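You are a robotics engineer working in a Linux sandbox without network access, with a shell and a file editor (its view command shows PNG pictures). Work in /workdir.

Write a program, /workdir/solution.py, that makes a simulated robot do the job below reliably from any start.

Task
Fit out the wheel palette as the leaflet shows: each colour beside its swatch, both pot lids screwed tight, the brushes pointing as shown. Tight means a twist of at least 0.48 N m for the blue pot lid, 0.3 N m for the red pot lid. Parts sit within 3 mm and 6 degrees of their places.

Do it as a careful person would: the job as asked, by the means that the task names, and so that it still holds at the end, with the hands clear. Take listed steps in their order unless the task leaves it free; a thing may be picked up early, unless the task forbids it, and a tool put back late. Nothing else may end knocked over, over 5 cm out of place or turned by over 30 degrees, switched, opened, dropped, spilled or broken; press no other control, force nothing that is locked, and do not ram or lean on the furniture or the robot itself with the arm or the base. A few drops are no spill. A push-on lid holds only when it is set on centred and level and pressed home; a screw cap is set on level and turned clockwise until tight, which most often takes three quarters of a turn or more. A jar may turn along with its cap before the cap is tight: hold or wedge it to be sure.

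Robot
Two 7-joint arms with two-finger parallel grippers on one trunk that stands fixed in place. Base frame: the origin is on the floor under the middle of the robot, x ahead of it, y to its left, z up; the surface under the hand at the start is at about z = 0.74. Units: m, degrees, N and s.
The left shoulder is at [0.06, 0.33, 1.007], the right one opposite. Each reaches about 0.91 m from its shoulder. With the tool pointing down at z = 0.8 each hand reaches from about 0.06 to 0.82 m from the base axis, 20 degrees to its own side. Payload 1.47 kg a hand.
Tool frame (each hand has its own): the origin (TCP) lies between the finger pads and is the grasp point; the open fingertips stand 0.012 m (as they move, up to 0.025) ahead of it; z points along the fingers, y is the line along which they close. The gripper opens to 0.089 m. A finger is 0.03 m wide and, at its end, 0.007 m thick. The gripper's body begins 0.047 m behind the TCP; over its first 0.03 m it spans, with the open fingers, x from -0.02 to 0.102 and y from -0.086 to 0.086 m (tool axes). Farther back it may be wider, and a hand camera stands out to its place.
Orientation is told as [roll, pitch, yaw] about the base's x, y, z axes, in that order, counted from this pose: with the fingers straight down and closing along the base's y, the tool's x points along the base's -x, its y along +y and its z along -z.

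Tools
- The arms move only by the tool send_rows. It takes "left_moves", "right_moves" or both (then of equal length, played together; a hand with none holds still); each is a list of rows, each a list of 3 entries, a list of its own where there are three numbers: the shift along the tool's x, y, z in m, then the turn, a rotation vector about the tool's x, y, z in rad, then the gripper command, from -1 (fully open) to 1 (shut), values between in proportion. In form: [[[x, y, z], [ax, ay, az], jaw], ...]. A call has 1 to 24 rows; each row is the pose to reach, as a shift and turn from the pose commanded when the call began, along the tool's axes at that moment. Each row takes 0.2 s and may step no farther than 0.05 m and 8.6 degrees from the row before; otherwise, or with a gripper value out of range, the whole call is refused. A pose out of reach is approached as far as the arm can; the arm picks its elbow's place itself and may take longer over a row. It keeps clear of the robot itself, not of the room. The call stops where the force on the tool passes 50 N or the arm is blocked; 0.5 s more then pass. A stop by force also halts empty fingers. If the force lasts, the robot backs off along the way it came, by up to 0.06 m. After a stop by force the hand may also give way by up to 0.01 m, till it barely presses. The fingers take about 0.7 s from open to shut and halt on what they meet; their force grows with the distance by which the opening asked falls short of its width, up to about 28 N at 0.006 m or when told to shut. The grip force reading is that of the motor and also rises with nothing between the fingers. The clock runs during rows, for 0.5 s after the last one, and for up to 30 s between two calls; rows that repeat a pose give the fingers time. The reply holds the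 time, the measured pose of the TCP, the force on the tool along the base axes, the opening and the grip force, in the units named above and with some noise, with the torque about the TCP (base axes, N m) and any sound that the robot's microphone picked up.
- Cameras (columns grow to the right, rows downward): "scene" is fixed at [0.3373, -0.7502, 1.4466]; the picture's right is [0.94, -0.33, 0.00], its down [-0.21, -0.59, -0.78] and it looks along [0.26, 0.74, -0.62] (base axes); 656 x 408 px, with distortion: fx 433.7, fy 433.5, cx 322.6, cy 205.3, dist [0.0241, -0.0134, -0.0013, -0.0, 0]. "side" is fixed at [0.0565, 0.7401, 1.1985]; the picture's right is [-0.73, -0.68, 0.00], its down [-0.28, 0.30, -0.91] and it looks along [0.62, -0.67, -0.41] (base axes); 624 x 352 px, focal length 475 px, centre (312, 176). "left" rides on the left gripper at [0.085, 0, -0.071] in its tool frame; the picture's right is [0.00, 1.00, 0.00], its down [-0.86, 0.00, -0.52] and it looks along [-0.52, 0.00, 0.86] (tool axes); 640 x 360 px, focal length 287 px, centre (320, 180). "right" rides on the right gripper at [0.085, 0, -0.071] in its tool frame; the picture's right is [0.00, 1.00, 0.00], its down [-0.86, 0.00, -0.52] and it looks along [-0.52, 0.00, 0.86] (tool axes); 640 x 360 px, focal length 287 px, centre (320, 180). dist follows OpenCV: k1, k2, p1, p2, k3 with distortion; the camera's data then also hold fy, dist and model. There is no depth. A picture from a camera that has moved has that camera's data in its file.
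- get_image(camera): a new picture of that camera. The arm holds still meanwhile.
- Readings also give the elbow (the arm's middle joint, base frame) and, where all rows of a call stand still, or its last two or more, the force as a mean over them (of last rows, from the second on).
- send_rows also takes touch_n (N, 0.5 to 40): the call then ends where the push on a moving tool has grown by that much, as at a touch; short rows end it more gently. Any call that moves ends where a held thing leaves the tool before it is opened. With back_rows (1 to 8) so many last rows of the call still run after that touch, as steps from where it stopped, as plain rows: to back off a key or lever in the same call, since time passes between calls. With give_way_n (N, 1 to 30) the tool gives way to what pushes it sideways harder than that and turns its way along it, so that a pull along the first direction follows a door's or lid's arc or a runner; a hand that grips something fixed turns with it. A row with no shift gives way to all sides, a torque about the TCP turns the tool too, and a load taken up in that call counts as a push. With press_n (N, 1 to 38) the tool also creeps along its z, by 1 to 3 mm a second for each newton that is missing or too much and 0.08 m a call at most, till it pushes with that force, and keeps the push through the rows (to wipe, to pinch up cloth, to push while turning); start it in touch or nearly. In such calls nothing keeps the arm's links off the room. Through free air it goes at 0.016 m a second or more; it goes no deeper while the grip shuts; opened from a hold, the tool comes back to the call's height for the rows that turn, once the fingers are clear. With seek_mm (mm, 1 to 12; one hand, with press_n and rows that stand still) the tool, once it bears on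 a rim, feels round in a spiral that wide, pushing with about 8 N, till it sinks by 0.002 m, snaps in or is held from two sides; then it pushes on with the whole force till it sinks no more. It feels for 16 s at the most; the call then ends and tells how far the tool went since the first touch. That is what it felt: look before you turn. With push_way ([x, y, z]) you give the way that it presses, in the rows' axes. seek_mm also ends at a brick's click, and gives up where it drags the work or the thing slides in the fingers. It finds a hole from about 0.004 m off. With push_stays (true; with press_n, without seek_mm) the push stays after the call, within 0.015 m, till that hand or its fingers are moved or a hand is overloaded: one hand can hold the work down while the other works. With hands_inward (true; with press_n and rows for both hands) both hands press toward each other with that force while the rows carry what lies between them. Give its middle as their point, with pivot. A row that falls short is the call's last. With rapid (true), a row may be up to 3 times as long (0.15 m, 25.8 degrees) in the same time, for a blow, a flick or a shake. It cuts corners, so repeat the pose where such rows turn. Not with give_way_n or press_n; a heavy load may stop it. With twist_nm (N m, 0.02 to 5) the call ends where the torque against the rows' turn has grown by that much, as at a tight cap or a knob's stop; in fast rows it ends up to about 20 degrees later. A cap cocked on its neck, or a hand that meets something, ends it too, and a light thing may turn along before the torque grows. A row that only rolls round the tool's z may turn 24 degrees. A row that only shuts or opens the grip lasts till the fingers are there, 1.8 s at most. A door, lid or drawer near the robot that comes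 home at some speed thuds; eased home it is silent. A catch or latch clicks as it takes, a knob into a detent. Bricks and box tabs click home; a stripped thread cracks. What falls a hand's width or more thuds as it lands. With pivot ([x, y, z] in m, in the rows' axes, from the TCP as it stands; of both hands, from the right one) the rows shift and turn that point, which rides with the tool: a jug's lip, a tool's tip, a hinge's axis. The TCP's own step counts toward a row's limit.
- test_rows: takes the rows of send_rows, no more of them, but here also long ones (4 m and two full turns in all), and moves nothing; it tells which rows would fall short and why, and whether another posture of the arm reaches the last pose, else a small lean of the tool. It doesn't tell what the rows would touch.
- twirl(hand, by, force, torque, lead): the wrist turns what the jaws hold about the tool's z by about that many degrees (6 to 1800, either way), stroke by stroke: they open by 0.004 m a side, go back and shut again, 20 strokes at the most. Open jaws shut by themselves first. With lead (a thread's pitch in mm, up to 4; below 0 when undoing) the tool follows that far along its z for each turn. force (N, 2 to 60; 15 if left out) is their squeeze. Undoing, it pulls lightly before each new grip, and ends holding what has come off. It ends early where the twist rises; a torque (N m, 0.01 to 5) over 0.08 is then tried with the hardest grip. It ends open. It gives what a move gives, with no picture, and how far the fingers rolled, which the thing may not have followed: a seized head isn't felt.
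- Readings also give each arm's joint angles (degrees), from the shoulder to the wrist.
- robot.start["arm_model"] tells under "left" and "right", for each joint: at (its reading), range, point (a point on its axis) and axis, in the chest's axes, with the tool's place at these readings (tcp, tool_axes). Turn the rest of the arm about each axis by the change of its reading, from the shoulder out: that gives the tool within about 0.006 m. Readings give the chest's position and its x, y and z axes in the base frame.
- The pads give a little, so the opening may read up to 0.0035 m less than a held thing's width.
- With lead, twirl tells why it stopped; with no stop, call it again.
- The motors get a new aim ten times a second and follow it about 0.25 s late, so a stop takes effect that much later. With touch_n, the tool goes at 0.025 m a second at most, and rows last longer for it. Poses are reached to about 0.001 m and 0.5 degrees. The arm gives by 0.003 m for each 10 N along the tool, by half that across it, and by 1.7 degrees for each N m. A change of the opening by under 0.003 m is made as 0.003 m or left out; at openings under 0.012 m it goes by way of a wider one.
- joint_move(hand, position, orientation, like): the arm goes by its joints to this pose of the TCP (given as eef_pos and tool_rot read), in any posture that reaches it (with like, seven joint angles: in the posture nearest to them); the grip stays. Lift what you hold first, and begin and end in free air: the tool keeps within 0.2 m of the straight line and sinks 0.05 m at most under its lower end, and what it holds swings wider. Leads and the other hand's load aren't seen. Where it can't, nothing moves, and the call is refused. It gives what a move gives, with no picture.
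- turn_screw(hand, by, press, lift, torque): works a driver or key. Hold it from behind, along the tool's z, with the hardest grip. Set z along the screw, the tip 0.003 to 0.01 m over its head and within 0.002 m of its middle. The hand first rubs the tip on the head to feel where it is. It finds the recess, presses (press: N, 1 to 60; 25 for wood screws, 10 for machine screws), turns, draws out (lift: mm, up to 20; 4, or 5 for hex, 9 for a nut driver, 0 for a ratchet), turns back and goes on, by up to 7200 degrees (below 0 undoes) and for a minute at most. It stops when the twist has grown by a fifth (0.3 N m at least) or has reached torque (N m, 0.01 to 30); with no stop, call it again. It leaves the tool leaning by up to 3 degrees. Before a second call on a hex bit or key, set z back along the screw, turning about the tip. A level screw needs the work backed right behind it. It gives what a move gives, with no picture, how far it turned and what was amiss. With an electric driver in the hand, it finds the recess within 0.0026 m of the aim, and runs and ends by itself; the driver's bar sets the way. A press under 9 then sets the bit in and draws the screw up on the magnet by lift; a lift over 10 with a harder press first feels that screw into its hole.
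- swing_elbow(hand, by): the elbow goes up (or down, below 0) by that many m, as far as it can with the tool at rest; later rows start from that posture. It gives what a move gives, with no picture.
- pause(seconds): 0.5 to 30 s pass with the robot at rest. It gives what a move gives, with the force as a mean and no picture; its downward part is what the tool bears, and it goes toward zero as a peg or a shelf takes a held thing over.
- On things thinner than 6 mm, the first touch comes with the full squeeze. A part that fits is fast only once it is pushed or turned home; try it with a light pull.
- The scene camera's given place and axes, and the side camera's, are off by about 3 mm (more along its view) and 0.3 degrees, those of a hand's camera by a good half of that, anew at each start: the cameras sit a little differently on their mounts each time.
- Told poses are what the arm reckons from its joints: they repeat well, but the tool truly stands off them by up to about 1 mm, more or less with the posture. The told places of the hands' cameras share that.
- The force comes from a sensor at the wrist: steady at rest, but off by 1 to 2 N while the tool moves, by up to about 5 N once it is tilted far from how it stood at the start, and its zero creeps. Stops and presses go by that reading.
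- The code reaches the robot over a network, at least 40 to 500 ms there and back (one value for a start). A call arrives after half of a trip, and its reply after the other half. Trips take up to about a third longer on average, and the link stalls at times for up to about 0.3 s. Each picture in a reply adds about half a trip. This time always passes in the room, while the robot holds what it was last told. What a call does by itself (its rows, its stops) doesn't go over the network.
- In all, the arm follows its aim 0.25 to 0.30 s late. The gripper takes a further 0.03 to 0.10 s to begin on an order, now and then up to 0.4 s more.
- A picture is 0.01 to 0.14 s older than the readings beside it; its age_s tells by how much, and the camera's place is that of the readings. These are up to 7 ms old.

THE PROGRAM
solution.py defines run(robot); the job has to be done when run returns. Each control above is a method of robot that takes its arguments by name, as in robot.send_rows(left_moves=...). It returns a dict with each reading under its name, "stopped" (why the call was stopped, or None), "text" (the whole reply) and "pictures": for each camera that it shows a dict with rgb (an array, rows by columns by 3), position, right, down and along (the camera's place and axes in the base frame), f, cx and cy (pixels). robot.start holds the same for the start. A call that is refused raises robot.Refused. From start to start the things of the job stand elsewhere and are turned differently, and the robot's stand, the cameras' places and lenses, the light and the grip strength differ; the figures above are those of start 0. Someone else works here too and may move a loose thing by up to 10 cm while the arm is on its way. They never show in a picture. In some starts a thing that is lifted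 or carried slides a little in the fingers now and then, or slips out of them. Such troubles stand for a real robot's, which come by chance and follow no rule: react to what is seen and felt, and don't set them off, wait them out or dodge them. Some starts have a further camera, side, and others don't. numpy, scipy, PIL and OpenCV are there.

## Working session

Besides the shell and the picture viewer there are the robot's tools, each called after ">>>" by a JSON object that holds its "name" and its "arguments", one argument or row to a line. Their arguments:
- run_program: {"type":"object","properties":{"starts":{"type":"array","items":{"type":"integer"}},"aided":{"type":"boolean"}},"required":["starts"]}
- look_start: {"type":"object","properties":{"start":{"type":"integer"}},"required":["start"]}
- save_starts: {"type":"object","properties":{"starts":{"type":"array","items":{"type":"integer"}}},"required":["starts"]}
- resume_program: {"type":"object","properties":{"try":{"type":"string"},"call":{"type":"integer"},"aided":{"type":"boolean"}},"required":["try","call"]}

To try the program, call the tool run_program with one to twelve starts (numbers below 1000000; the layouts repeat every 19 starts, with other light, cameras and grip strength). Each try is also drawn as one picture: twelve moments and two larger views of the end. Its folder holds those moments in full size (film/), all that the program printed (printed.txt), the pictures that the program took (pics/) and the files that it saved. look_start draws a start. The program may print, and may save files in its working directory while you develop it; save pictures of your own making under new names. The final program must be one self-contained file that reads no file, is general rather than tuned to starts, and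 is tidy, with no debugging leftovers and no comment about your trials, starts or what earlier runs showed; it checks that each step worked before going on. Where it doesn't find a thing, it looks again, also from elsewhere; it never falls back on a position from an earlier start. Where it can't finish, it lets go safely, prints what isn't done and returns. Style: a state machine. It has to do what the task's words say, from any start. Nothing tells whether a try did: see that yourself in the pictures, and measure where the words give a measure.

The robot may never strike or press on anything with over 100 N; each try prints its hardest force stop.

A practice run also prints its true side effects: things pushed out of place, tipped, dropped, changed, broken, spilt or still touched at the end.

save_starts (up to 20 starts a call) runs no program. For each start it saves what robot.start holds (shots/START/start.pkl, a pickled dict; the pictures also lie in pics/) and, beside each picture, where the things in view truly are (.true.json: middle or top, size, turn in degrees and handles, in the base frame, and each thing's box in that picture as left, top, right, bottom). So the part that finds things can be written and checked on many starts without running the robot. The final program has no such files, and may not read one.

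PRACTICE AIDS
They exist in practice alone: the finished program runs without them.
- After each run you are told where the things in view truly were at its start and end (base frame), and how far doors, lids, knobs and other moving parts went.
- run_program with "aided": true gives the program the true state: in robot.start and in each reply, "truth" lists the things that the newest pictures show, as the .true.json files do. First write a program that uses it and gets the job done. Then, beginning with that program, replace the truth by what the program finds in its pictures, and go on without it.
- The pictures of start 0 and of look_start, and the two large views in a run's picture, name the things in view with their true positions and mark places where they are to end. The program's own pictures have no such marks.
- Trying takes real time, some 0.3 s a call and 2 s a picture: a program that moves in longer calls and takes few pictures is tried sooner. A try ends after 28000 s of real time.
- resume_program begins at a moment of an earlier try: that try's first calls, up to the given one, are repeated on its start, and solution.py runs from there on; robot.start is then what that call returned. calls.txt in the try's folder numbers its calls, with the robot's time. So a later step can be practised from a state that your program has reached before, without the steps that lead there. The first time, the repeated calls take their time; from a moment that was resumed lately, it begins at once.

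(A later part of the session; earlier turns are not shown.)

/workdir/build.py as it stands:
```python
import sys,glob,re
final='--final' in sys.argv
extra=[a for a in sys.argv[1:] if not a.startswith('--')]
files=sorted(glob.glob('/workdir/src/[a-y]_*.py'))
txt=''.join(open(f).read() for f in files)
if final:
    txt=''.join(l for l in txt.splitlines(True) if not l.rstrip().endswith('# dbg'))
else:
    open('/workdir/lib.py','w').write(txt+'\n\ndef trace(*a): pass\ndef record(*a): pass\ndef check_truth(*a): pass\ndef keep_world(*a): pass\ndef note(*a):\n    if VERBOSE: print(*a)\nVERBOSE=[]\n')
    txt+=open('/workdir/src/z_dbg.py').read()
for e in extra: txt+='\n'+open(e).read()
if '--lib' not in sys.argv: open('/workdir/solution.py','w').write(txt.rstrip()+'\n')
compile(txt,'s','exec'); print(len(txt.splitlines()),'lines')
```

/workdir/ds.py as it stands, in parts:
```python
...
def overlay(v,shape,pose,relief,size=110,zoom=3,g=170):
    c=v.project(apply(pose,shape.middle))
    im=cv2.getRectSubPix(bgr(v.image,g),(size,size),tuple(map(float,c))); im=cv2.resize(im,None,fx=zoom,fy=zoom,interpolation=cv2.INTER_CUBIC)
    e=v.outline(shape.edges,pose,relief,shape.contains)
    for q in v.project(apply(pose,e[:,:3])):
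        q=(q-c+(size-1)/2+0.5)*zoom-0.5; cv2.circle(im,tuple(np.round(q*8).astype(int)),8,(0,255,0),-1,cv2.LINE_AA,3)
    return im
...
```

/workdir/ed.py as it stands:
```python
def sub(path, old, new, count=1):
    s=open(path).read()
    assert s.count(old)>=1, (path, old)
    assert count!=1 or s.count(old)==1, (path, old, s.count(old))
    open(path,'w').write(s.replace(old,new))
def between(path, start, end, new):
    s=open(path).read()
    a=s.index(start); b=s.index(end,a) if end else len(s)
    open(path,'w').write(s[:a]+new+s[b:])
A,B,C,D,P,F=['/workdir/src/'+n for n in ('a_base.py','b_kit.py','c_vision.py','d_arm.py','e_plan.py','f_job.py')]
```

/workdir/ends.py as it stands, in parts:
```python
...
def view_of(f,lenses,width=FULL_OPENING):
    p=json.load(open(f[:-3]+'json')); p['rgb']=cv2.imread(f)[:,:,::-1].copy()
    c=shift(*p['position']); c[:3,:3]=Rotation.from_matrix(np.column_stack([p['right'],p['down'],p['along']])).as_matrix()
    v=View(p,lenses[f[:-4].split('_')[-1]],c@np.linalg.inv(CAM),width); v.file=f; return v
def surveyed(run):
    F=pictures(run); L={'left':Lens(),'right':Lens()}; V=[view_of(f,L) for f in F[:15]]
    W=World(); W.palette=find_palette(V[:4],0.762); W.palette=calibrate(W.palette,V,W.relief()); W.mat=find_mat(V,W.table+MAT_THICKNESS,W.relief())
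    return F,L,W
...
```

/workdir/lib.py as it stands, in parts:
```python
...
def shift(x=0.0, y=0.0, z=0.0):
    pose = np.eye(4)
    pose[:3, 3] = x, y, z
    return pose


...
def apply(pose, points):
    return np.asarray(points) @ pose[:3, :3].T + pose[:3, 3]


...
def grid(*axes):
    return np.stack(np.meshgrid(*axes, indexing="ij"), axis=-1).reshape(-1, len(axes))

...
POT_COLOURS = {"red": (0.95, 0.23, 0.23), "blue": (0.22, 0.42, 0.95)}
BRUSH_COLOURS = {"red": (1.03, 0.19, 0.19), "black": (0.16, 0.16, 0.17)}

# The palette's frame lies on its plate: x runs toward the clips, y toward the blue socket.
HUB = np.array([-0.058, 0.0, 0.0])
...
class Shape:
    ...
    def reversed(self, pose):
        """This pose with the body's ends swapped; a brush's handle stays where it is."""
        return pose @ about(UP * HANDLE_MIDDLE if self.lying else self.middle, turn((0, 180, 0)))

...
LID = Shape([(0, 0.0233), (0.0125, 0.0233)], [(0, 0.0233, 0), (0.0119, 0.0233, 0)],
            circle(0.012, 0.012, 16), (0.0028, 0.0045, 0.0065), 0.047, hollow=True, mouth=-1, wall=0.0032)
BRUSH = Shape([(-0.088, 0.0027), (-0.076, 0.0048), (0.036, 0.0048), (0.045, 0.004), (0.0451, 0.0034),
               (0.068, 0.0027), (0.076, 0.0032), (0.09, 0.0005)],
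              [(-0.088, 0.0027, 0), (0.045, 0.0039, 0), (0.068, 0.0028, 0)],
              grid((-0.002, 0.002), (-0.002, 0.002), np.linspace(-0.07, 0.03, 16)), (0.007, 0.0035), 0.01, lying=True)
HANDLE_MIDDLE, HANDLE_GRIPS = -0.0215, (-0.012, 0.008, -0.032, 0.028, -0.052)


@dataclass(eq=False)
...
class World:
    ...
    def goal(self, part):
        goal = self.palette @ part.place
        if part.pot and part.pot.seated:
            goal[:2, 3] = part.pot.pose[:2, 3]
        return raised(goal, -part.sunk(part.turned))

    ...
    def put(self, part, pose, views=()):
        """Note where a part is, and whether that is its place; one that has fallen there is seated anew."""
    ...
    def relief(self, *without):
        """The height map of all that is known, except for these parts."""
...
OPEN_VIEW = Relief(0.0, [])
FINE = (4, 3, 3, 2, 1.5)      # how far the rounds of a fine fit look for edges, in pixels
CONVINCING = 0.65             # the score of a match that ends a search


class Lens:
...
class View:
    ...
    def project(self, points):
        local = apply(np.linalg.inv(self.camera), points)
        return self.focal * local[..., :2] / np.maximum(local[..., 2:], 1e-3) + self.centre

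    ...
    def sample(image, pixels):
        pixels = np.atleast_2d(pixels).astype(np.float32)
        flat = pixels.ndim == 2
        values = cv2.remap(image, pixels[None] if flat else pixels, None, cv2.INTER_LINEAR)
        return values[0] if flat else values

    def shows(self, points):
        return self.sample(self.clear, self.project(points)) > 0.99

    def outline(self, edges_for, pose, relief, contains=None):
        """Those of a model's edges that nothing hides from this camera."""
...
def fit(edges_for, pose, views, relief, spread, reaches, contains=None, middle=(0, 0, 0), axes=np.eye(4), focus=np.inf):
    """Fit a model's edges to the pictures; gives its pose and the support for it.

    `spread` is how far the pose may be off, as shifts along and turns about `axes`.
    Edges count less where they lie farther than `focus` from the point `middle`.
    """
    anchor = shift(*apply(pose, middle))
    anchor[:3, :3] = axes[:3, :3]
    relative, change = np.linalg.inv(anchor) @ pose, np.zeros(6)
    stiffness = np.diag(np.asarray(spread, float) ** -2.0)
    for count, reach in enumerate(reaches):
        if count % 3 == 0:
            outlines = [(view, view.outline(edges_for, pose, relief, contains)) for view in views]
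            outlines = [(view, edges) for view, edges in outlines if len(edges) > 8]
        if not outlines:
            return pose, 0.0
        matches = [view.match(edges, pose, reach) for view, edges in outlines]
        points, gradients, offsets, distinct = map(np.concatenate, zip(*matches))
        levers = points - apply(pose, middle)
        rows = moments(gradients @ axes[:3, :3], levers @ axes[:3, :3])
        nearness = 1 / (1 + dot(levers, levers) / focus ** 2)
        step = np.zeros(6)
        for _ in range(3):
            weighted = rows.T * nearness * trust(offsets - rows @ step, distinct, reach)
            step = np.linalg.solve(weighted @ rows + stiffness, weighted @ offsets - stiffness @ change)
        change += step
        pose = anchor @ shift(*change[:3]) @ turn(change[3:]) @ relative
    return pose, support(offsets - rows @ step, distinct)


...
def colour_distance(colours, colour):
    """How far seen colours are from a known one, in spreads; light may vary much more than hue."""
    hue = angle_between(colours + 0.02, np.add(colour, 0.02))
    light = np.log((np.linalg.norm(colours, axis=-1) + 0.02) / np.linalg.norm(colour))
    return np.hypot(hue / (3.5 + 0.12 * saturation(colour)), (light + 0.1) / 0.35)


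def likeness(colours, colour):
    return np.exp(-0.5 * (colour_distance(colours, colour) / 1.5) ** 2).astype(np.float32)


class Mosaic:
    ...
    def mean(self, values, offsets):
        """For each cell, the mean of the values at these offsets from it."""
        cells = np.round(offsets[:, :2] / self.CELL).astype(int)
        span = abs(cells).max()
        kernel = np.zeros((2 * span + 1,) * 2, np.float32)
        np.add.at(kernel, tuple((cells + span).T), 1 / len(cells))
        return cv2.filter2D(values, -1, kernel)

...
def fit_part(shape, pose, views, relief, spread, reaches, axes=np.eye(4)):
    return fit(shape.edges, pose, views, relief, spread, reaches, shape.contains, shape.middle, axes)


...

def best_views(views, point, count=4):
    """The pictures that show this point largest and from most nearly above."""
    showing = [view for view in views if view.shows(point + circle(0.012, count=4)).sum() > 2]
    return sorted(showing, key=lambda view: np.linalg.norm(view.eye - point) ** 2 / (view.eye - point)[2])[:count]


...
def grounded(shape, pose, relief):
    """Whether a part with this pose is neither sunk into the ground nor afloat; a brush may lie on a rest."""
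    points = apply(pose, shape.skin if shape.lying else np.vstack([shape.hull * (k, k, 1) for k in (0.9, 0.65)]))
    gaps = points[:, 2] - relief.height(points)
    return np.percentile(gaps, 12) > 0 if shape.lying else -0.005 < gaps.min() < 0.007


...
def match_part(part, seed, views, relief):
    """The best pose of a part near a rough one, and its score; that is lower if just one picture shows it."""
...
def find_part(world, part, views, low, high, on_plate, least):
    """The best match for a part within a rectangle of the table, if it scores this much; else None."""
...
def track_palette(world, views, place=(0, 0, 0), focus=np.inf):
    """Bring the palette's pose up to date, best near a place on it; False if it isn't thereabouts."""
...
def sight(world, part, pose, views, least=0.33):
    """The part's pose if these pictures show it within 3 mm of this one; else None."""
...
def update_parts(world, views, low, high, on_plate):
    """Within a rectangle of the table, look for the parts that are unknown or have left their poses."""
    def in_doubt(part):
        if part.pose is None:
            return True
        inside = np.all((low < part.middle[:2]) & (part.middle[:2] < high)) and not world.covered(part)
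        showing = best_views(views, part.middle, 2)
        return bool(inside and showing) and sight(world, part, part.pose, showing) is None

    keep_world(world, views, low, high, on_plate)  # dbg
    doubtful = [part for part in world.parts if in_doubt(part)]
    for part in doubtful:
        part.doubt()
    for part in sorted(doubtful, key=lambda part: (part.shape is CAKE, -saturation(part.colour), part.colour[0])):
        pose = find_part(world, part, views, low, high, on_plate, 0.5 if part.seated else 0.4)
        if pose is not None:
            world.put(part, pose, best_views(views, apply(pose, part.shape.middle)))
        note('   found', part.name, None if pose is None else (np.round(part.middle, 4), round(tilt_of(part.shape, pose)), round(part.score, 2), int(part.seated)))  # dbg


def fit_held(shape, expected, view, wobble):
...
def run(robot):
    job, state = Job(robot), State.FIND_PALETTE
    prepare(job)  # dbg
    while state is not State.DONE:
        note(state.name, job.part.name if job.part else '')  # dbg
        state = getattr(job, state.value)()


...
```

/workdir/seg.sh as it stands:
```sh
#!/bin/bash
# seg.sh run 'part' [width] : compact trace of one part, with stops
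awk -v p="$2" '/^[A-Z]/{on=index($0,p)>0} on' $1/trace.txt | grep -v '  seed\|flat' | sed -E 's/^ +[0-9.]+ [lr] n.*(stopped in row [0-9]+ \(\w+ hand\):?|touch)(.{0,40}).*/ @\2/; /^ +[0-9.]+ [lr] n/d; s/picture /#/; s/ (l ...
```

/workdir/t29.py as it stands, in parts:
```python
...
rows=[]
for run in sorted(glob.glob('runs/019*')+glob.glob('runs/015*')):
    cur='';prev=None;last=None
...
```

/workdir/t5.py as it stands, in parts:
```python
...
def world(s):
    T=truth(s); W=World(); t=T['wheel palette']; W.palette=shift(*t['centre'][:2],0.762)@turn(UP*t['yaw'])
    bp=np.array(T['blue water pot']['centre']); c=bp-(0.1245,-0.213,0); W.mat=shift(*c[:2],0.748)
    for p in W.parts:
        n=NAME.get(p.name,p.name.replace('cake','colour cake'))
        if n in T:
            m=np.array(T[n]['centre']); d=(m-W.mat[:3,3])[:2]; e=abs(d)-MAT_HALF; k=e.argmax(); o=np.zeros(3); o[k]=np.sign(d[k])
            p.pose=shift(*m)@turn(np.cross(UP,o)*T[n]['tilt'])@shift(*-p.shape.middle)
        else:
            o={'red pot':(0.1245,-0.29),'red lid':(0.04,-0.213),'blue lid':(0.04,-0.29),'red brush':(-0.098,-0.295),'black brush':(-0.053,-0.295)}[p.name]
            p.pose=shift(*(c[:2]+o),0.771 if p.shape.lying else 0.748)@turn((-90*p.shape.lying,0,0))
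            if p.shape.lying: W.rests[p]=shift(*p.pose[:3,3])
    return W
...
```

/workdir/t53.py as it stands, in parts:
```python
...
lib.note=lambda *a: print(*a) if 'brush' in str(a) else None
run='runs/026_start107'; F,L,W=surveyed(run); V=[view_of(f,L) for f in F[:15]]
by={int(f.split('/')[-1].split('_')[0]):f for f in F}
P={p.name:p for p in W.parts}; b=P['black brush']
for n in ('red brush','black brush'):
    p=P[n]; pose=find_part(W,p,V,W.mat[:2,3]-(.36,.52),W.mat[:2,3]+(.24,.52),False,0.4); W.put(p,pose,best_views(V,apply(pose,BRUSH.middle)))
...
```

```bash
cd /workdir && export OMP_NUM_THREADS=1 OPENBLAS_NUM_THREADS=1 && sed -n '288,320p' src/b_kit.py && cat > t54.py <<'E'
from ends import *
import lib
TIP=grid((-0.001,0.001),[0.0],np.linspace(0.070,0.082,7)); FER=grid((-0.001,0.001),[0.0],np.linspace(0.049,0.064,7))
def col(pts,pose,views):
    points=apply(pose,pts); c=[c for v in views for c in v.sample(v.image,v.project(points))[v.shows(points)]]
    return np.median(c,axis=0) if len(c)>3 else np.full(3,np.nan)
def one(run):
    F,L,W=surveyed(run); V=[view_of(f,L) for f in F[:15]]; out=[]
    for p in W.parts:
        if p.shape.lying:
            pose=find_part(W,p,V,W.mat[:2,3]-(.36,.52),W.mat[:2,3]+(.24,.52),False,0.4)
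            if pose is None: continue
            B=best_views(V,apply(pose,BRUSH.middle)); out.append((run[-3:],p.name[:3],'rest',col(TIP,pose,B),col(TIP,BRUSH.reversed(pose),B)))
    S=[view_of(f,L) for f in F[-3:]]
    for _ in range(2):
        for p in W.parts: p.turned=540*bool(p.torque); W.put(p,W.goal(p))
        track_palette(W,S)
    for p in W.parts:
        if p.shape.lying: out.append((run[-3:],p.name[:3],'clip',col(TIP,p.pose,S),col(TIP,BRUSH.reversed(p.pose),S)))
    return out
R=sum(Pool(4).map(one,sorted(glob.glob('runs/026*'))),[])
pickle.dump(R,open('v/tips.pkl','wb'))
m=np.nanmedian([r[3] for r in R],axis=0); print(m)
for r in R: print(*r[:3],r[3].round(2),r[4].round(2),round(float(colour_distance(r[3],m)),1),round(float(colour_distance(r[4],m)),1))
E
python t54.py
```

```text
        """The height map of all that is known, except for these parts."""
        prisms = []

        def add(pose, outline):
            points = apply(pose, outline)
            prisms.append((points[:, 2].max(), points))

        if self.mat is not None:
            add(self.mat, rectangle(*MAT_HALF))
            for back in np.arange(0.0, 0.16, 0.01):     # the leaflet leans back behind the mat
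                add(self.mat @ shift(MAT_HALF[0] + 0.028 + back), rectangle(0.01, 0.22, 0.02 + 1.9 * back))
        if self.palette is not None:
            for top in self.palette_tops:
                add(self.palette, top)
        for rest in self.rests.values():
            add(rest, rectangle(0.024, 0.06, -0.018) + (0, -0.02, 0))
            for along in CLIP_PLACES:
                add(rest, rectangle(0.012, 0.005, 0.004) + (0, along, 0))
        for part in self.parts:
            if part not in without and part.pose is not None:
                for solid in part.shape.solids:
                    add(part.pose, solid)
        return Relief(self.table, prisms)

[0.677  0.3868 0.2705]
101 red rest [0.75 0.42 0.24] [1.02 1.03 1.03] 0.9 4.2
101 bla rest [0.73 0.44 0.3 ] [1.01 1.01 1.01] 0.6 4.2
101 red clip [0.26 0.28 0.55] [0.64 0.73 0.71] 6.1 4.1
101 bla clip [0.38 0.2  0.12] [0.63 0.73 0.71] 1.4 4.1
102 red rest [0.74 0.42 0.27] [0.84 0.85 0.85] 0.6 3.9
102 bla rest [0.79 0.5  0.35] [0.97 0.98 0.99] 1.0 4.2
102 red clip [0.29 0.35 0.65] [0.66 0.75 0.74] 6.2 4.1
102 bla clip [0.42 0.22 0.14] [0.65 0.75 0.74] 1.1 4.1
103 red rest [0.69 0.38 0.23] [1.07 1.08 1.09] 0.6 4.3
103 bla rest [0.75 0.47 0.31] [0.96 0.98 0.98] 0.8 4.2
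103 red clip [0.66 0.4  0.34] [0.94 0.93 0.92] 0.9 3.9
103 bla clip [0.68 0.43 0.32] [1.12 1.09 1.08] 0.8 4.2
104 red rest [0.71 0.38 0.22] [0.86 0.86 0.86] 0.8 3.9
104 bla rest [0.75 0.45 0.3 ] [0.99 0.99 0.99] 0.7 4.1
104 red clip [0.25 0.29 0.52] [0.63 0.73 0.72] 5.9 4.1
104 bla clip [0.39 0.22 0.16] [0.63 0.73 0.71] 1.2 4.1
105 red rest [0.77 0.41 0.22] [0.89 0.88 0.85] 1.0 3.8
105 bla rest [0.8  0.48 0.3 ] [0.92 0.92 0.91] 0.9 4.0
105 red clip [0.24 0.35 0.66] [0.64 0.73 0.71] 6.8 4.1
105 bla clip [0.43 0.2  0.12] [0.64 0.73 0.71] 1.5 4.1
106 red rest [0.73 0.42 0.26] [1.03 1.04 1.03] 0.6 4.2
106 bla rest [0.7  0.45 0.33] [0.92 0.92 0.91] 0.8 4.0
106 red clip [0.29 0.21 0.27] [0.64 0.73 0.72] 3.3 4.1
106 bla clip [0.42 0.25 0.19] [0.66 0.75 0.74] 1.0 4.1
107 red rest [0.74 0.4  0.21] [0.87 0.89 0.88] 0.9 4.0
107 bla rest [0.68 0.37 0.23] [0.99 1.   1.  ] 0.5 4.2
107 red clip [0.16 0.21 0.44] [0.62 0.71 0.71] 6.9 4.2
107 bla clip [0.24 0.28 0.27] [0.58 0.68 0.67] 4.1 4.1
108 red rest [0.69 0.39 0.24] [0.86 0.88 0.87] 0.5 4.0
108 bla rest [0.68 0.44 0.32] [0.95 0.96 0.96] 0.8 4.1
108 red clip [0.22 0.26 0.51] [0.63 0.73 0.73] 6.4 4.2
108 bla clip [0.27 0.17 0.15] [0.63 0.74 0.73] 2.2 4.2
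109 red rest [0.76 0.41 0.23] [1.04 1.04 1.04] 0.9 4.2
109 bla rest [0.66 0.37 0.22] [1.03 1.04 1.03] 0.5 4.2
109 red clip [0.2  0.23 0.44] [0.63 0.72 0.7 ] 6.1 4.1
109 bla clip [0.31 0.16 0.09] [0.61 0.7  0.67] 2.0 4.0
110 red rest [0.8  0.43 0.27] [1.05 1.05 1.05] 0.9 4.3
110 bla rest [0.75 0.47 0.32] [1.03 1.04 1.04] 0.8 4.2
110 red clip [0.29 0.29 0.6 ] [0.61 0.71 0.69] 6.1 4.1
110 bla clip [0.39 0.21 0.13] [0.62 0.72 0.7 ] 1.3 4.1
111 red rest [0.78 0.44 0.25] [1.03 1.04 1.04] 0.9 4.3
111 bla rest [0.7  0.43 0.29] [1.02 1.04 1.04] 0.6 4.2
111 red clip [0.45 0.55 0.75] [1.02 1.04 1.04] 5.2 4.3
111 bla clip [0.65 0.43 0.33] [1.1  1.11 1.11] 0.9 4.4
112 red rest [0.78 0.44 0.26] [1.02 1.02 1.02] 0.9 4.2
112 bla rest [0.75 0.44 0.28] [0.98 0.98 0.97] 0.7 4.1
112 red clip [0.25 0.28 0.53] [0.64 0.74 0.73] 6.0 4.1
112 bla clip [nan nan nan] [0.65 0.75 0.73] nan 4.1
```

```bash
cd /workdir && export OMP_NUM_THREADS=1 OPENBLAS_NUM_THREADS=1 && cat > t55.py <<'E'
from ends import *
import lib
run='runs/026_start107'; F,L,W=surveyed(run); V=[view_of(f,L) for f in F[:15]]
by={int(f.split('/')[-1].split('_')[0]):f for f in F}
P={p.name:p for p in W.parts}
S=[view_of(by[k],L) for k in (547,549,551)]
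for n in ('red brush','black brush'):
    p=P[n]; pose=find_part(W,p,V,W.mat[:2,3]-(.36,.52),W.mat[:2,3]+(.24,.52),False,0.4)
    print(n,pose[:3,3],fit_part(BRUSH,pose,S,W.relief(),(0.01,0.01,0.01,4,4,5),(6,5)+FINE)[0][:3,3])
# the cocked lid
lib.note=lambda *a: print(*a) if 'lid' in str(a) or 'flat' in str(a) else None
run='runs/026_start104'; F,L,W=surveyed(run); by={int(f.split('/')[-1].split('_')[0]):f for f in F}
P={p.name:p for p in W.parts}
S=[view_of(by[k],L) for k in (469,471,473)]
for p in W.parts:
    if p.step<=7: p.turned=540*(p.name=='blue lid'); W.put(p,W.goal(p))
track_palette(W,S)
b=P['red lid']; c=b.middle; print(c)
print(sight(W,b,b.pose,best_views(S,c,2)))
pose=find_part(W,b,S,c[:2]-.17,c[:2]+.17,True,0.5); print(pose, None if pose is None else apply(pose,LID.middle)-c)
if pose is None: pose=b.pose
cv2.imwrite('v/m.png',np.hstack([overlay(v,LID,pose,W.relief(b),130,3) for v in S]+[overlay(view_of(by[459],L,0.047),LID,b.pose,OPEN_VIEW,195,2)]))
E
python t55.py
```

```text
red brush [ 0.5546 -0.4439  0.7712] [ 0.5567 -0.4439  0.7715]
black brush [ 0.5984 -0.4435  0.7711] [ 0.6007 -0.4438  0.7714]
[ 0.5529 -0.1838  0.8093]
   sight red lid 0.23 [-0.4  1.3] 1.4
None
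      flat 0.06 steady 1 lean 0.19 tilt 54
   seed red lid [ 0.535 -0.336  0.753] [ 0.53   -0.344   0.7677] 54 0.19
      flat 0.06 steady 1 lean 0.19 tilt 53
   seed red lid [ 0.517 -0.336  0.753] [ 0.527  -0.3439  0.7682] 53 0.19
      flat 0.19 steady 0 lean 0.28 tilt 87
   seed red lid [ 0.657 -0.092  0.767] [ 0.6519 -0.0936  0.7857] 87 0.28
      flat 0.30 steady 1 lean 0.05 tilt 92
   seed red lid [ 0.531 -0.166  0.767] [ 0.5486 -0.1771  0.8071] 0 0.3
      flat 0.13 steady 1 lean 0.05 tilt 89
   seed red lid [ 0.525 -0.19   0.767] [ 0.5404 -0.1741  0.8071] 0 0.13
      flat 0.06 steady 0 lean 0.07 tilt 50
   seed red lid [ 0.683 -0.134  0.767] [ 0.6731 -0.1325  0.784 ] 50 0.05
      flat 0.17 steady 1 lean 0.00 tilt 0
   seed red lid [ 0.569 -0.206  0.767] [ 0.5589 -0.1889  0.8071] 0 0.17
      flat 0.30 steady 1 lean 0.05 tilt 87
   seed red lid [ 0.567 -0.16   0.767] [ 0.5521 -0.1764  0.8071] 0 0.3
      flat 0.38 steady 0 lean 0.00 tilt 7
   seed red lid [ 0.541 -0.172  0.783] [ 0.5518 -0.1776  0.8031] 0 0.38
      flat 0.38 steady 0 lean 0.00 tilt 10
   seed red lid [ 0.559 -0.178  0.783] [ 0.5518 -0.1776  0.8031] 0 0.38
      flat 0.28 steady 1 lean 0.28 tilt 57
   seed red lid [ 0.655 -0.118  0.783] [ 0.6592 -0.1131  0.7781] 0 0.28
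      flat 0.06 steady 1 lean 0.23 tilt 87
   seed red lid [ 0.529 -0.352  0.783] [ 0.5211 -0.3669  0.7696] 87 0.23
      flat 0.10 steady 0 lean 0.18 tilt 54
   seed red lid [ 0.595 -0.016  0.783] [ 0.5919 -0.0206  0.7843] 54 0.18
      flat 0.06 steady 1 lean 0.12 tilt 93
   seed red lid [ 0.615 -0.02   0.783] [ 0.6155 -0.0234  0.7841] 0 0.06
      flat 0.38 steady 0 lean 0.00 tilt 3
   seed red lid [ 0.551 -0.176  0.808] [ 0.5518 -0.1776  0.8031] 0 0.38
      flat 0.11 steady 1 lean 0.00 tilt 5
   seed red lid [ 0.641 -0.128  0.808] [ 0.6252 -0.1356  0.7781] 0 0.11
      flat 0.00 steady 1 lean 0.20 tilt 92
   seed red lid [ 0.645 -0.11   0.808] [ 0.6485 -0.0958  0.7896] 92 0.2
      flat 0.06 steady 1 lean 0.19 tilt 54
   seed red lid [ 0.541 -0.344  0.808] [ 0.5278 -0.348   0.7644] 54 0.19
      flat 0.06 steady 1 lean 0.20 tilt 55
   seed red lid [ 0.519 -0.336  0.808] [ 0.5301 -0.344   0.7678] 55 0.2
      flat 0.10 steady 0 lean 0.14 tilt 87
   seed red lid [ 0.593 -0.018  0.808] [ 0.5991 -0.0054  0.788 ] 87 0.14
None None
```

View /workdir/v/m.png

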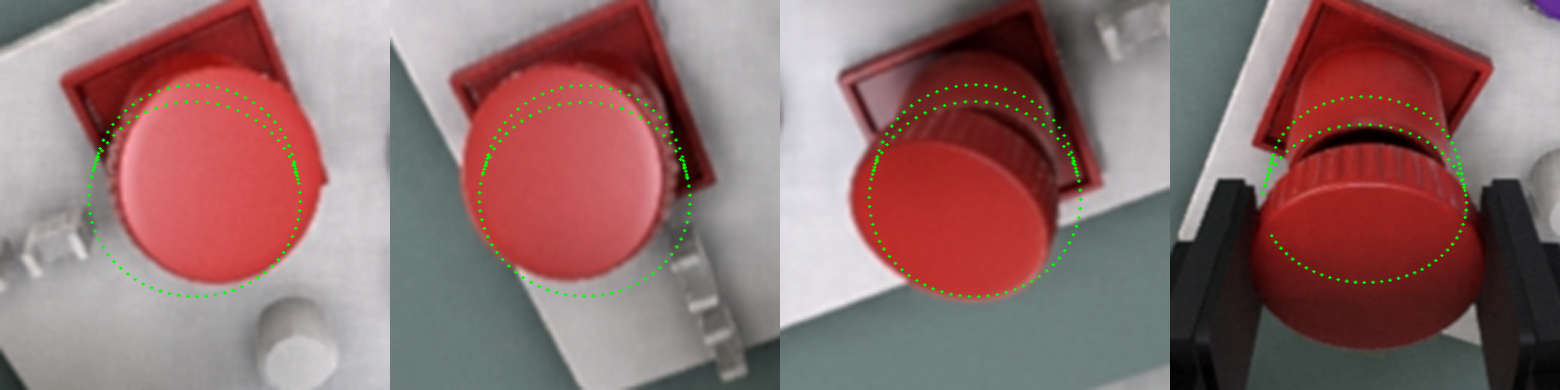

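```bash
cd /workdir && export OMP_NUM_THREADS=1 OPENBLAS_NUM_THREADS=1 && cp -r src old/src_v10 && cat > e71.py <<'E'
from ed import *
sub(B,'''BRUSH_COLOURS = {"red": (1.03, 0.19, 0.19), "black": (0.16, 0.16, 0.17)}
''','''BRUSH_COLOURS = {"red": (1.03, 0.19, 0.19), "black": (0.16, 0.16, 0.17)}
BRISTLE_COLOUR = (0.6, 0.34, 0.22)
''')
sub(B,'''HANDLE_MIDDLE, HANDLE_GRIPS = -0.0215, (-0.012, 0.008, -0.032, 0.028, -0.052)
''','''HANDLE_MIDDLE, HANDLE_GRIPS = -0.0215, (-0.012, 0.008, -0.032, 0.028, -0.052)
BRISTLES = grid((-0.001, 0.001), [0.0], np.linspace(0.07, 0.082, 7))
''')
sub(C,"np.percentile(gaps, 12) > 0 if shape.lying","np.percentile(gaps, 35) > 0 if shape.lying")
sub(C,'''def best_views(views, point, count=4):''','''def wrong_way_round(pose, views):
    """Whether the pictures show a brush's bristles at the other end than this pose has them."""
    def bristly(points):
        likes = [likeness(view.sample(view.image, view.project(points)), BRISTLE_COLOUR) for view in views]
        return np.mean(np.multiply(likes, [view.shows(points) for view in views]))

    return bristly(apply(BRUSH.reversed(pose), BRISTLES)) > bristly(apply(pose, BRISTLES)) + 0.15


def best_views(views, point, count=4):''')
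E
python e71.py && python build.py --lib && cat > t56.py <<'E'
from ends import *
def bristly(pose,views):
    points=apply(pose,BRISTLES)
    likes = [likeness(view.sample(view.image, view.project(points)), BRISTLE_COLOUR) for view in views]
    return np.mean(np.multiply(likes, [view.shows(points) for view in views]))
def one(run):
    try:
        F,L,W=surveyed(run)
    except Exception as e: return []
    V=[view_of(f,L) for f in F[:15]]; out=[]
    for p in W.parts:
        if p.shape.lying:
            pose=find_part(W,p,V,W.mat[:2,3]-(.36,.52),W.mat[:2,3]+(.24,.52),False,0.4)
            if pose is None: continue
            B=best_views(V,apply(pose,BRUSH.middle)); out.append((run[5:],p.name[:3],'rest',bristly(pose,B),bristly(BRUSH.reversed(pose),B)))
    S=[view_of(f,L) for f in F[-3:]]
    for _ in range(2):
        for p in W.parts: p.turned=540*bool(p.torque); W.put(p,W.goal(p))
        track_palette(W,S)
    for p in W.parts:
        if p.shape.lying:
            for n in (2,3):
                B=best_views(S,p.middle,n); out.append((run[5:],p.name[:3],f'clip{n}',bristly(p.pose,B),bristly(BRUSH.reversed(p.pose),B)))
    return out
R=sum(Pool(4).map(one,sorted(glob.glob('runs/026*')+glob.glob('runs/021*')+glob.glob('runs/019*'))),[])
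for kind in ('rest','clip2','clip3'):
    for n in ('red','bla'):
        X=[r for r in R if r[1:3]==(n,kind)]; d=np.array([r[3]-r[4] for r in X])
        print(kind,n,len(X),'tip',np.percentile([r[3] for r in X],[0,10,50]).round(2),'butt',np.percentile([r[4] for r in X],[50,90,100]).round(2),'diff',np.sort(d)[:5].round(2),X[d.argmin()][0])
E
python t56.py
```

```text
1948 lines
rest red 32 tip [0.35 0.36 0.57] butt [0.01 0.02 0.02] diff [0.34 0.34 0.34 0.36 0.36] 026_start112
rest bla 32 tip [0.33 0.35 0.37] butt [0.02 0.08 0.13] diff [0.24 0.26 0.26 0.31 0.32] 026_start106
clip2 red 32 tip [0.06 0.12 0.23] butt [0.02 0.02 0.04] diff [0.05 0.08 0.11 0.11 0.12] 026_start107
clip2 bla 32 tip [0.   0.   0.27] butt [0.02 0.02 0.02] diff [-0.02 -0.02 -0.02 -0.02 -0.02] 026_start105
clip3 red 32 tip [0.04 0.08 0.15] butt [0.02 0.02 0.04] diff [0.03 0.05 0.07 0.07 0.07] 026_start107
clip3 bla 32 tip [0.   0.03 0.25] butt [0.02 0.02 0.02] diff [-0.02 -0.01  0.    0.02  0.03] 019_start17
```

```bash
cd /workdir && export OMP_NUM_THREADS=1 OPENBLAS_NUM_THREADS=1 && cat > e72.py <<'E'
from ed import *
between(C,'def wrong_way_round','def best_views','''def bristles_show(pose, views, relief):
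    """How well the pictures show bristles at the tip of a brush with this pose, up to 1."""
    likes = [0.0]
    for view in views:
        points = apply(pose, view.outline(lambda eye: BRISTLES, pose, relief))
        if len(points):
            likes += list(likeness(view.sample(view.image, view.project(points)), BRISTLE_COLOUR))
    return min(1.0, np.mean(likes) / 0.35)


''')
sub(C,'''        return pose, 0.0
    return pose, quality * float(likeness(colour, part.colour)) ** 0.3
''','''        return pose, 0.0
    if shape.lying:     # the outline alone fits either way round
        quality *= bristles_show(pose, views, relief) ** 0.5
    return pose, quality * float(likeness(colour, part.colour)) ** 0.3
''')
sub(C,'''        showing = best_views(views, part.middle, 2)
        return bool(inside and showing) and sight(world, part, part.pose, showing) is None
''','''        showing = best_views(views, part.middle, 2)
        if not (inside and showing):
            return False
        tipless = part.shape.lying and bristles_show(part.pose, views, world.relief(part)) < 0.4
        return tipless or sight(world, part, part.pose, showing) is None
''')
sub(C,'''        if pose is not None:
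            world.put(part, pose, best_views(views, apply(pose, part.shape.middle)))
''','''        if pose is not None:
            before, middle = part.hint if part.pose is None else part.pose, apply(pose, part.shape.middle)
            part.tumbled |= before is not None and apply(before, part.shape.middle)[2] > middle[2] + FALL
            world.put(part, pose, best_views(views, middle))
''')
sub(C,'''CONVINCING = 0.65             # the score of a match that ends a search
''','''CONVINCING = 0.65             # the score of a match that ends a search
FALL = 0.018                  # a part that turns up this much lower than before may have turned over
''')
E
python e72.py && python build.py --lib && cat > t56.py <<'E'
from ends import *
def one(run):
    F,L,W=surveyed(run)
    V=[view_of(f,L) for f in F[:15]]; out=[]
    def both(p,pose,B):
        r=W.relief(p); return bristles_show(pose,B,r),max(bristles_show(BRUSH.reversed(pose)@shift(z=d),B,r) for d in (0,-0.023,0.01))
    for p in W.parts:
        if p.shape.lying:
            pose=find_part(W,p,V,W.mat[:2,3]-(.36,.52),W.mat[:2,3]+(.24,.52),False,0.4)
            if pose is None: print('MISSED',run,p.name); continue
            B=best_views(V,apply(pose,BRUSH.middle)); out.append((run[5:],p.name[:3],'rest',*both(p,pose,B),p.score))
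            W.put(p,pose)
            f,q=match_part(p,pose,V,W.relief(p)); out.append((run[5:],p.name[:3],'again',f[:3,2]@pose[:3,2],np.linalg.norm((f-pose)[:3,3])*1e3,q))
    S=[view_of(f,L) for f in F[-3:]]
    for _ in range(2):
        for p in W.parts: p.turned=540*bool(p.torque); W.put(p,W.goal(p))
        track_palette(W,S)
    for p in W.parts:
        if p.shape.lying:
            f,q=match_part(p,p.pose,S,W.relief(p))
            out.append((run[5:],p.name[:3],'clip',*both(p,p.pose,S),q))
            out.append((run[5:],p.name[:3],'clipmatch',f[:3,2]@p.pose[:3,2],np.linalg.norm((f-p.pose)[:3,3])*1e3,q))
    update_parts(W,S,W.palette[:2,3]-.22,W.palette[:2,3]+.22,True)
    bad=[p.name for p in W.parts if not p.seated]
    if bad: print(run,'unseated',bad,flush=True)
    return out
R=sum(Pool(4).map(one,sorted(glob.glob('runs/026*')+glob.glob('runs/021*')+glob.glob('runs/019*'))),[])
for kind in ('rest','again','clip','clipmatch'):
    for n in ('red','bla'):
        X=[r for r in R if r[1:3]==(n,kind)]; a=np.array([r[3:] for r in X])
        print(kind,n,len(X),'tip',np.sort(a[:,0])[:6].round(2),X[a[:,0].argmin()][0],'butt',np.sort(a[:,1])[::-1][:6].round(2),'q',np.sort(a[:,2])[[0,1,2,3,16]].round(2))
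E
python t56.py
```

```text
1957 lines
runs/026_start107 unseated ['black brush']
rest red 32 tip [1. 1. 1. 1. 1. 1.] 019_start11 butt [0.33 0.32 0.26 0.25 0.24 0.24] q [0.68 0.68 0.69 0.69 0.72]
rest bla 32 tip [1. 1. 1. 1. 1. 1.] 019_start11 butt [0.5  0.34 0.32 0.28 0.09 0.09] q [0.63 0.65 0.66 0.66 0.71]
again red 32 tip [1. 1. 1. 1. 1. 1.] 021_start69 butt [0.25 0.15 0.14 0.14 0.13 0.1 ] q [0.69 0.7  0.7  0.7  0.74]
again bla 32 tip [1. 1. 1. 1. 1. 1.] 021_start60 butt [0.06 0.06 0.05 0.05 0.05 0.05] q [0.63 0.65 0.66 0.67 0.71]
clip red 32 tip [0.29 0.43 0.6  0.66 0.69 0.76] 026_start107 butt [0.55 0.43 0.39 0.31 0.3  0.3 ] q [0.12 0.23 0.31 0.41 0.69]
clip bla 32 tip [0.   0.08 0.82 0.92 0.95 0.99] 019_start17 butt [1.   0.06 0.06 0.05 0.05 0.05] q [0.   0.06 0.08 0.09 0.68]
clipmatch red 32 tip [-0.99  0.98  0.98  0.99  1.    1.  ] 021_start70 butt [43.51 21.17  4.88  3.49  2.64  1.91] q [0.12 0.23 0.31 0.41 0.69]
clipmatch bla 32 tip [-1.   -1.   -1.    0.91  0.94  0.95] 019_start17 butt [49.79 46.26 42.77 23.22 21.13 20.04] q [0.   0.06 0.08 0.09 0.68]
```

```bash
cd /workdir && python build.py
```

```text
1957 lines
```

>>> {"name": "run_program", "arguments": {
  "starts": [104,107],
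  "aided": true
}}

```text
start 104: the program ran to its end; ended at 1050 s after 564 calls; force stops 0; side effects: none; picture: runs/027_start104/film.png
truly, at the start (base frame, m): wheel palette middle [0.625, -0.105, 0.765], turned -90.0 degrees; green colour cake middle [0.487, 0.284, 0.756], turned 93.0 degrees; pink colour cake middle [0.406, 0.287, 0.748], turned -175.0 degrees; black colour cake middle [0.473, 0.049, 0.756], turned 24.0 degrees; yellow colour cake middle [0.772, 0.208, 0.753], turned 122.0 degrees; blue colour cake middle [0.64, 0.198, 0.756], turned 142.0 degrees; brown colour cake middle [0.575, 0.125, 0.756], turned 128.0 degrees; red colour cake middle [0.773, 0.271, 0.753], turned 8.0 degrees; grey colour cake middle [0.646, 0.274, 0.756], turned -119.0 degrees; teal colour cake middle [0.586, 0.191, 0.756], turned 3.0 degrees; orange colour cake middle [0.709, 0.298, 0.753], turned 71.0 degrees; beige colour cake middle [0.701, 0.195, 0.756], turned -108.0 degrees; purple colour cake middle [0.691, 0.122, 0.756], turned 147.0 degrees; mixing cup middle [0.73, -0.465, 0.759], turned 90.0 degrees; masking tape roll middle [0.664, -0.483, 0.757], turned 80.0 degrees; blue water pot middle [0.73, -0.318, 0.77], turned -90.0 degrees
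truly, at the end (base frame, m): wheel palette middle [0.626, -0.105, 0.765], turned -90.0 degrees; green colour cake middle [0.554, -0.006, 0.77], turned 59.0 degrees; pink colour cake middle [0.626, -0.13, 0.77], turned -90.0 degrees; black colour cake middle [0.697, -0.005, 0.77], turned -46.0 degrees; yellow colour cake middle [0.709, -0.047, 0.77], turned -40.0 degrees; blue colour cake middle [0.554, -0.089, 0.77], turned 177.0 degrees; brown colour cake middle [0.626, 0.036, 0.77], turned 143.0 degrees; red colour cake middle [0.667, -0.119, 0.77], turned -163.0 degrees; grey colour cake middle [0.668, 0.025, 0.77], turned -93.0 degrees; teal colour cake middle [0.543, -0.047, 0.77], turned 8.0 degrees; orange colour cake middle [0.697, -0.088, 0.77], turned -64.0 degrees; beige colour cake middle [0.584, 0.025, 0.77], turned -129.0 degrees; purple colour cake middle [0.584, -0.119, 0.77], turned 122.0 degrees; mixing cup middle [0.625, -0.047, 0.773], turned 144.0 degrees; masking tape roll middle [0.625, -0.182, 0.771], turned 110.0 degrees; blue water pot middle [0.698, -0.183, 0.784], turned -91.0 degrees
The palette is fitted out.

start 107: the program ran to its end; ended at 982 s after 519 calls; force stops 0; side effects: none; picture: runs/027_start107/film.png
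truly, at the start (base frame, m): wheel palette middle [0.673, -0.15, 0.765], turned -90.0 degrees; green colour cake middle [0.417, 0.143, 0.748], turned -42.0 degrees; pink colour cake middle [0.557, 0.255, 0.753], turned 153.0 degrees; black colour cake middle [0.502, 0.027, 0.756], turned -46.0 degrees; yellow colour cake middle [0.616, 0.253, 0.753], turned 31.0 degrees; blue colour cake middle [0.613, 0.139, 0.756], turned 90.0 degrees; brown colour cake middle [0.628, 0.061, 0.756], turned 125.0 degrees; red colour cake middle [0.82, 0.22, 0.753], turned 36.0 degrees; grey colour cake middle [0.683, 0.139, 0.756], turned 90.0 degrees; teal colour cake middle [0.683, 0.073, 0.756], turned 90.0 degrees; orange colour cake middle [0.685, 0.214, 0.756], turned 150.0 degrees; beige colour cake middle [0.784, 0.131, 0.756], turned -156.0 degrees; purple colour cake middle [0.761, 0.224, 0.756], turned 118.0 degrees; mixing cup middle [0.766, -0.552, 0.758], turned -136.0 degrees; masking tape roll middle [0.497, -0.498, 0.757], turned 165.0 degrees; blue water pot middle [0.778, -0.363, 0.77], turned -90.0 degrees
truly, at the end (base frame, m): wheel palette middle [0.673, -0.15, 0.765], turned -90.0 degrees; green colour cake middle [0.602, -0.05, 0.77], turned -71.0 degrees; pink colour cake middle [0.673, -0.175, 0.77], turned 23.0 degrees; black colour cake middle [0.745, -0.05, 0.77], turned -106.0 degrees; yellow colour cake middle [0.756, -0.092, 0.77], turned -73.0 degrees; blue colour cake middle [0.602, -0.133, 0.77], turned 155.0 degrees; brown colour cake middle [0.673, -0.009, 0.77], turned 121.0 degrees; red colour cake middle [0.715, -0.163, 0.77], turned -118.0 degrees; grey colour cake middle [0.715, -0.02, 0.77], turned 146.0 degrees; teal colour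 cake middle [0.591, -0.092, 0.77], turned 101.0 degrees; orange colour cake middle [0.745, -0.133, 0.77], turned 45.0 degrees; beige colour cake middle [0.632, -0.02, 0.77], turned 104.0 degrees; purple colour cake middle [0.632, -0.164, 0.77], turned 153.0 degrees; mixing cup middle [0.674, -0.091, 0.773], turned -108.0 degrees; masking tape roll middle [0.673, -0.228, 0.771], turned -165.0 degrees; blue water pot middle [0.745, -0.228, 0.784], turned -91.0 degrees
The palette is fitted out.
```

```bash
cd /workdir && export OMP_NUM_THREADS=1 OPENBLAS_NUM_THREADS=1 && python an.py 027; awk '/APPROACH red lid/{f=1} /REACH_LID red lid/{f=0} f' runs/027_start104/trace.txt | cut -c1-230 | head -50; ./seg.sh runs/027_start107 'tape roll' 200; ./seg.sh runs/027_start107 'black brush' 200;  python ends.py 027
```

```text
027_start104 grip 28  | yellow:P via8.3 a 0.3 P a -0.2 | red:P via8.1 a 0.8 P a 0.1 | pink:P a 3.5 -0.1 | purple:P S P a -0.2 | mixing cup:P LOST S P via39.1 a 1.0 S P a -0.1 | red pot:P a 7.6 -0.1 | blue lid:P a 0.1 R T533:0.61 | red lid:P a -0.0 R T535:0.41 | black brush:P a 0.4 I || The palette is fitted out.
027_start107 grip 28  | insp:found red brush None | yellow:P via0.8 a 0.6 P a 0.4 | orange:P via0.0 a 0.1 P a 0.3 | red:P via17.4 a 1.3 P a 0.3 | pink:P c8.8 a 0.6 | blue pot:P a 8.1 0.2 | blue lid:P a 0.3 R T534:0.6 | red lid:P a -0.1 R T539:0.42 | black brush:P a 0.3 I || The palette is fitted out.
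APPROACH red lid
    818.5 r n1 [0.6977, -0.1826, 0.8537] [0.0, 0.1, -76.6] miss [0.3 0.7 0.2] 0.1 F[0.0, -0.5, -0.6] M[0.08, -0.02, -0.01] w0.0569 0.1 st0.586 j6 64.1/63 j7 -83.2/-90 j5 -13.7 J 1 44 18   
    820.6 r n3 [0.6344, -0.2965, 0.8329] [0.1, -0.1, -85.2] miss [0.8 1.5 0. ] 0.2 F[0.4, -0.5, -0.4] M[0.07, 0.04, 0.0] w0.0569 0.0 st0.504 j6 50.7/50 j7 -84.6/-91 j5 -10.5 J -11 30 16   
    822.7 r n3 [0.6333, -0.2979, 0.8245] [0.0, -0.1, -85.1] miss [-0.3  0.1  0.1] 0.1 F[-0.2, -0.2, -0.7] M[0.03, -0.03, -0.01] w0.0569 0.0 st0.502 j6 49.8/49 j7 -84.7/-92 j5 -10.7 J -11 30 16   
  picture 84 right
   sight red lid 0.76 [-0.2  0.4] 0.4
   plan right 1 0.0 [0, 0]
GRASP red lid
    824.3 r n3 [0.6333, -0.2979, 0.8246] [0.0, -0.1, -85.2] miss [-0.2 -0.   0.1] 0.2 F[0.1, -0.2, -0.7] M[0.02, 0.0, 0.0] w0.0569 0.2 st0.502 j6 49.7/49 j7 -84.7/-91 j5 -10.7 J -11 30 16   
    827.0 r n3 [0.6327, -0.2979, 0.7736] [0.0, -0.1, -85.1] miss [-0.8 -0.  -0.3] 0.1 F[0.0, -0.3, -0.5] M[0.06, -0.02, 0.0] w0.0569 0.0 st0.498 j6 43.6/43 j7 -83.4/-92 j5 -12.6 J -10 35 15 {'touch_n': 5.0}  
    828.9 r n1 [0.6336, -0.2974, 0.774] [0.0, -0.1, -85.2] miss [0.1 0.5 0.1] 0.2 F[0.2, -0.5, -0.6] M[0.08, 0.02, 0.0] w0.0468 27.7 st0.499 j6 43.6/43 j7 -83.4/-91 j5 -12.6 J -10 35 15   
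CARRY red lid
    829.9 r n2 [0.6337, -0.2981, 0.8291] [0.0, -0.1, -85.2] miss [ 0.2 -0.2  0.1] 0.2 F[0.1, -0.3, -0.9] M[0.05, 0.0, 0.0] w0.0468 27.7 st0.503 j6 50.3/50 j7 -84.7/-91 j5 -10.6 J -11 30 16   
    830.8 r n1 [0.6338, -0.2983, 0.8346] [0.0, -0.1, -85.2] miss [ 0.3 -0.4  0.3] 0.2 F[0.1, -0.3, -0.7] M[0.04, 0.0, 0.0] w0.0468 27.4 st0.504 j6 51.0/50 j7 -84.9/-92 j5 -10.4 J -11 29 16   
    832.4 r n4 [0.5536, -0.1841, 0.8506] [-0.2, 0.1, -70.1] miss [ 0.1 -0.4  0.3] 0.2 F[0.2, -0.3, -0.3] M[0.06, 0.0, 0.0] w0.0468 28.0 st0.449 j6 48.2/48 j7 -86.6/-94 j5 -9.7 J -6 18 24   
    833.7 r n3 [0.5538, -0.1839, 0.8453] [-0.2, 0.1, -70.2] miss [ 0.3 -0.2  0.3] 0.3 F[0.3, -0.3, -0.4] M[0.06, 0.02, 0.0] w0.0468 28.0 st0.448 j6 47.5/47 j7 -86.3/-93 j5 -10.0 J -6 19 24   
ALIGN red lid
  picture 85 right
   held (0.76, array([-0.9, -0.2, -0. ]), array([0., 0.])) (0.77, array([-0.4, -0.1, -0.5]), array([-0.2, -0. ]))
   palette 0.89 [-0.2  0.3] -0.0
SEAT red lid
    835.2 r n3 [0.5538, -0.1839, 0.8453] [-0.2, 0.2, -70.2] miss [ 0.3 -0.2  0.3] 0.3 F[0.2, -0.4, -0.6] M[0.06, 0.01, 0.0] w0.0468 27.6 st0.448 j6 47.5/47 j7 -86.3/-94 j5 -10.0 J -6 19 24   
    836.6 r n3 [0.5535, -0.1834, 0.8349] [0.1, -0.1, -70.1] miss [-0.   0.3 -0.1] 0.1 F[0.1, -0.4, -0.6] M[0.07, -0.01, 0.0] w0.0468 27.4 st0.445 j6 45.6/45 j7 -85.6/-93 j5 -10.9 J -6 20 23 {'touch_n': 5.0}  
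    839.5 r n20 [0.5538, -0.1833, 0.829] [0.1, -0.1, -70.1] miss [0.3 0.4 9.6] 0.1 F[0.2, -0.4, -0.1] M[0.04, 0.02, 0.0] w0.0468 27.9 st0.444 j6 44.8/44 j7 -85.3/-93 j5 -11.4 J -5 20 23 {'touch_n': 3.0} stopped in row 11 (right ha
   gap -0.0 [-0.4  0.3 -0. ]
RELEASE red lid
    840.5 r n1 [0.5538, -0.1833, 0.829] [0.1, -0.1, -70.1] miss [ 0.3  0.4 -0. ] 0.1 F[0.2, -0.3, -0.3] M[0.05, 0.01, 0.0] w0.0521 0.1 st0.444 j6 44.8/44 j7 -85.3/-93 j5 -11.4 J -5 20 23   
CHECK red lid
    841.8 r n3 [0.5538, -0.1835, 0.85] [0.1, -0.1, -70.2] miss [0.3 0.2 0.2] 0.1 F[0.4, -0.4, -0.6] M[0.06, 0.04, -0.01] w0.0521 0.1 st0.448 j6 47.7/47 j7 -86.3/-93 j5 -10.0 J -6 18 24   
    843.1 r n1 [0.5537, -0.1835, 0.85] [0.1, -0.1, -70.2] miss [0.1 0.1 0.1] 0.1 F[0.4, -0.3, -0.5] M[0.05, 0.03, -0.01] w0.0888 0.1 st0.448 j6 47.7/47 j7 -86.3/-93 j5 -10.0 J -6 18 24   
  picture 86 right
   palette 0.87 [ 0.2 -0.4] 0.05
   sight red lid 0.7 [0.  0.7] 0.3
CHOOSE red lid
APPROACH| #74| sight .86 1.2 .2 .3| TRUTH -.6 1.3 . t 0 0| plan right 1 .0 0 0
ALIGN| #75| held .86 -1.3 . -. -. . .87 -1. . -.2 -.2 . | TRUTH -.2 1.9 .6 t 0 0| pal .92 . .2 .0
SEAT| @ the force on the tool changed by as muc| gap .1 -.2 -. -.1
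CHECK| #76| pal .88 . -. .03| sight .89 .2 -.4 .3| TRUTH -. 1.1 . t 0 0
APPROACH| #80| sight .69 .2 -.3 .2| plan right 1 .3 0 0
ALIGN| #81| held .6 .2 .2 -. | pal .62 .1 -.3 .0
SEAT| @ the force on the tool changed by as muc| gap .3 .1 -.1 -.2
CHECK| #82| pal .55 .1 .4 .0| pal .4 -.1 -2.8 -.23| sight .53 -.4 .2 .8
INSPECT| #83| #84| #85| pal .85 -.9 -.6 -.09| sight .73 -2.9 .4 .6| found red brush None
FINISH|
027_start104 pics 100 | red pot 2.8mm/0.3° q0.16 | red lid 0.9mm/1.5° q0.71 | blue pot 4.0mm/1.7° q0.49 | blue lid 0.5mm/1.4° q0.61 | red brush 0.5mm/0.3° q0.73 | black brush 0.3mm/0.2° q0.75
027_start107 pics 86 | red pot 2.3mm/1.6° q0.33 | red lid 0.4mm/0.8° q0.74 | blue pot 5.1mm/1.2° q0.37 | blue lid 0.8mm/1.1° q0.65 | red brush 1.6mm/0.2° q0.68 | black brush 3.6mm/0.1° q0.67
```

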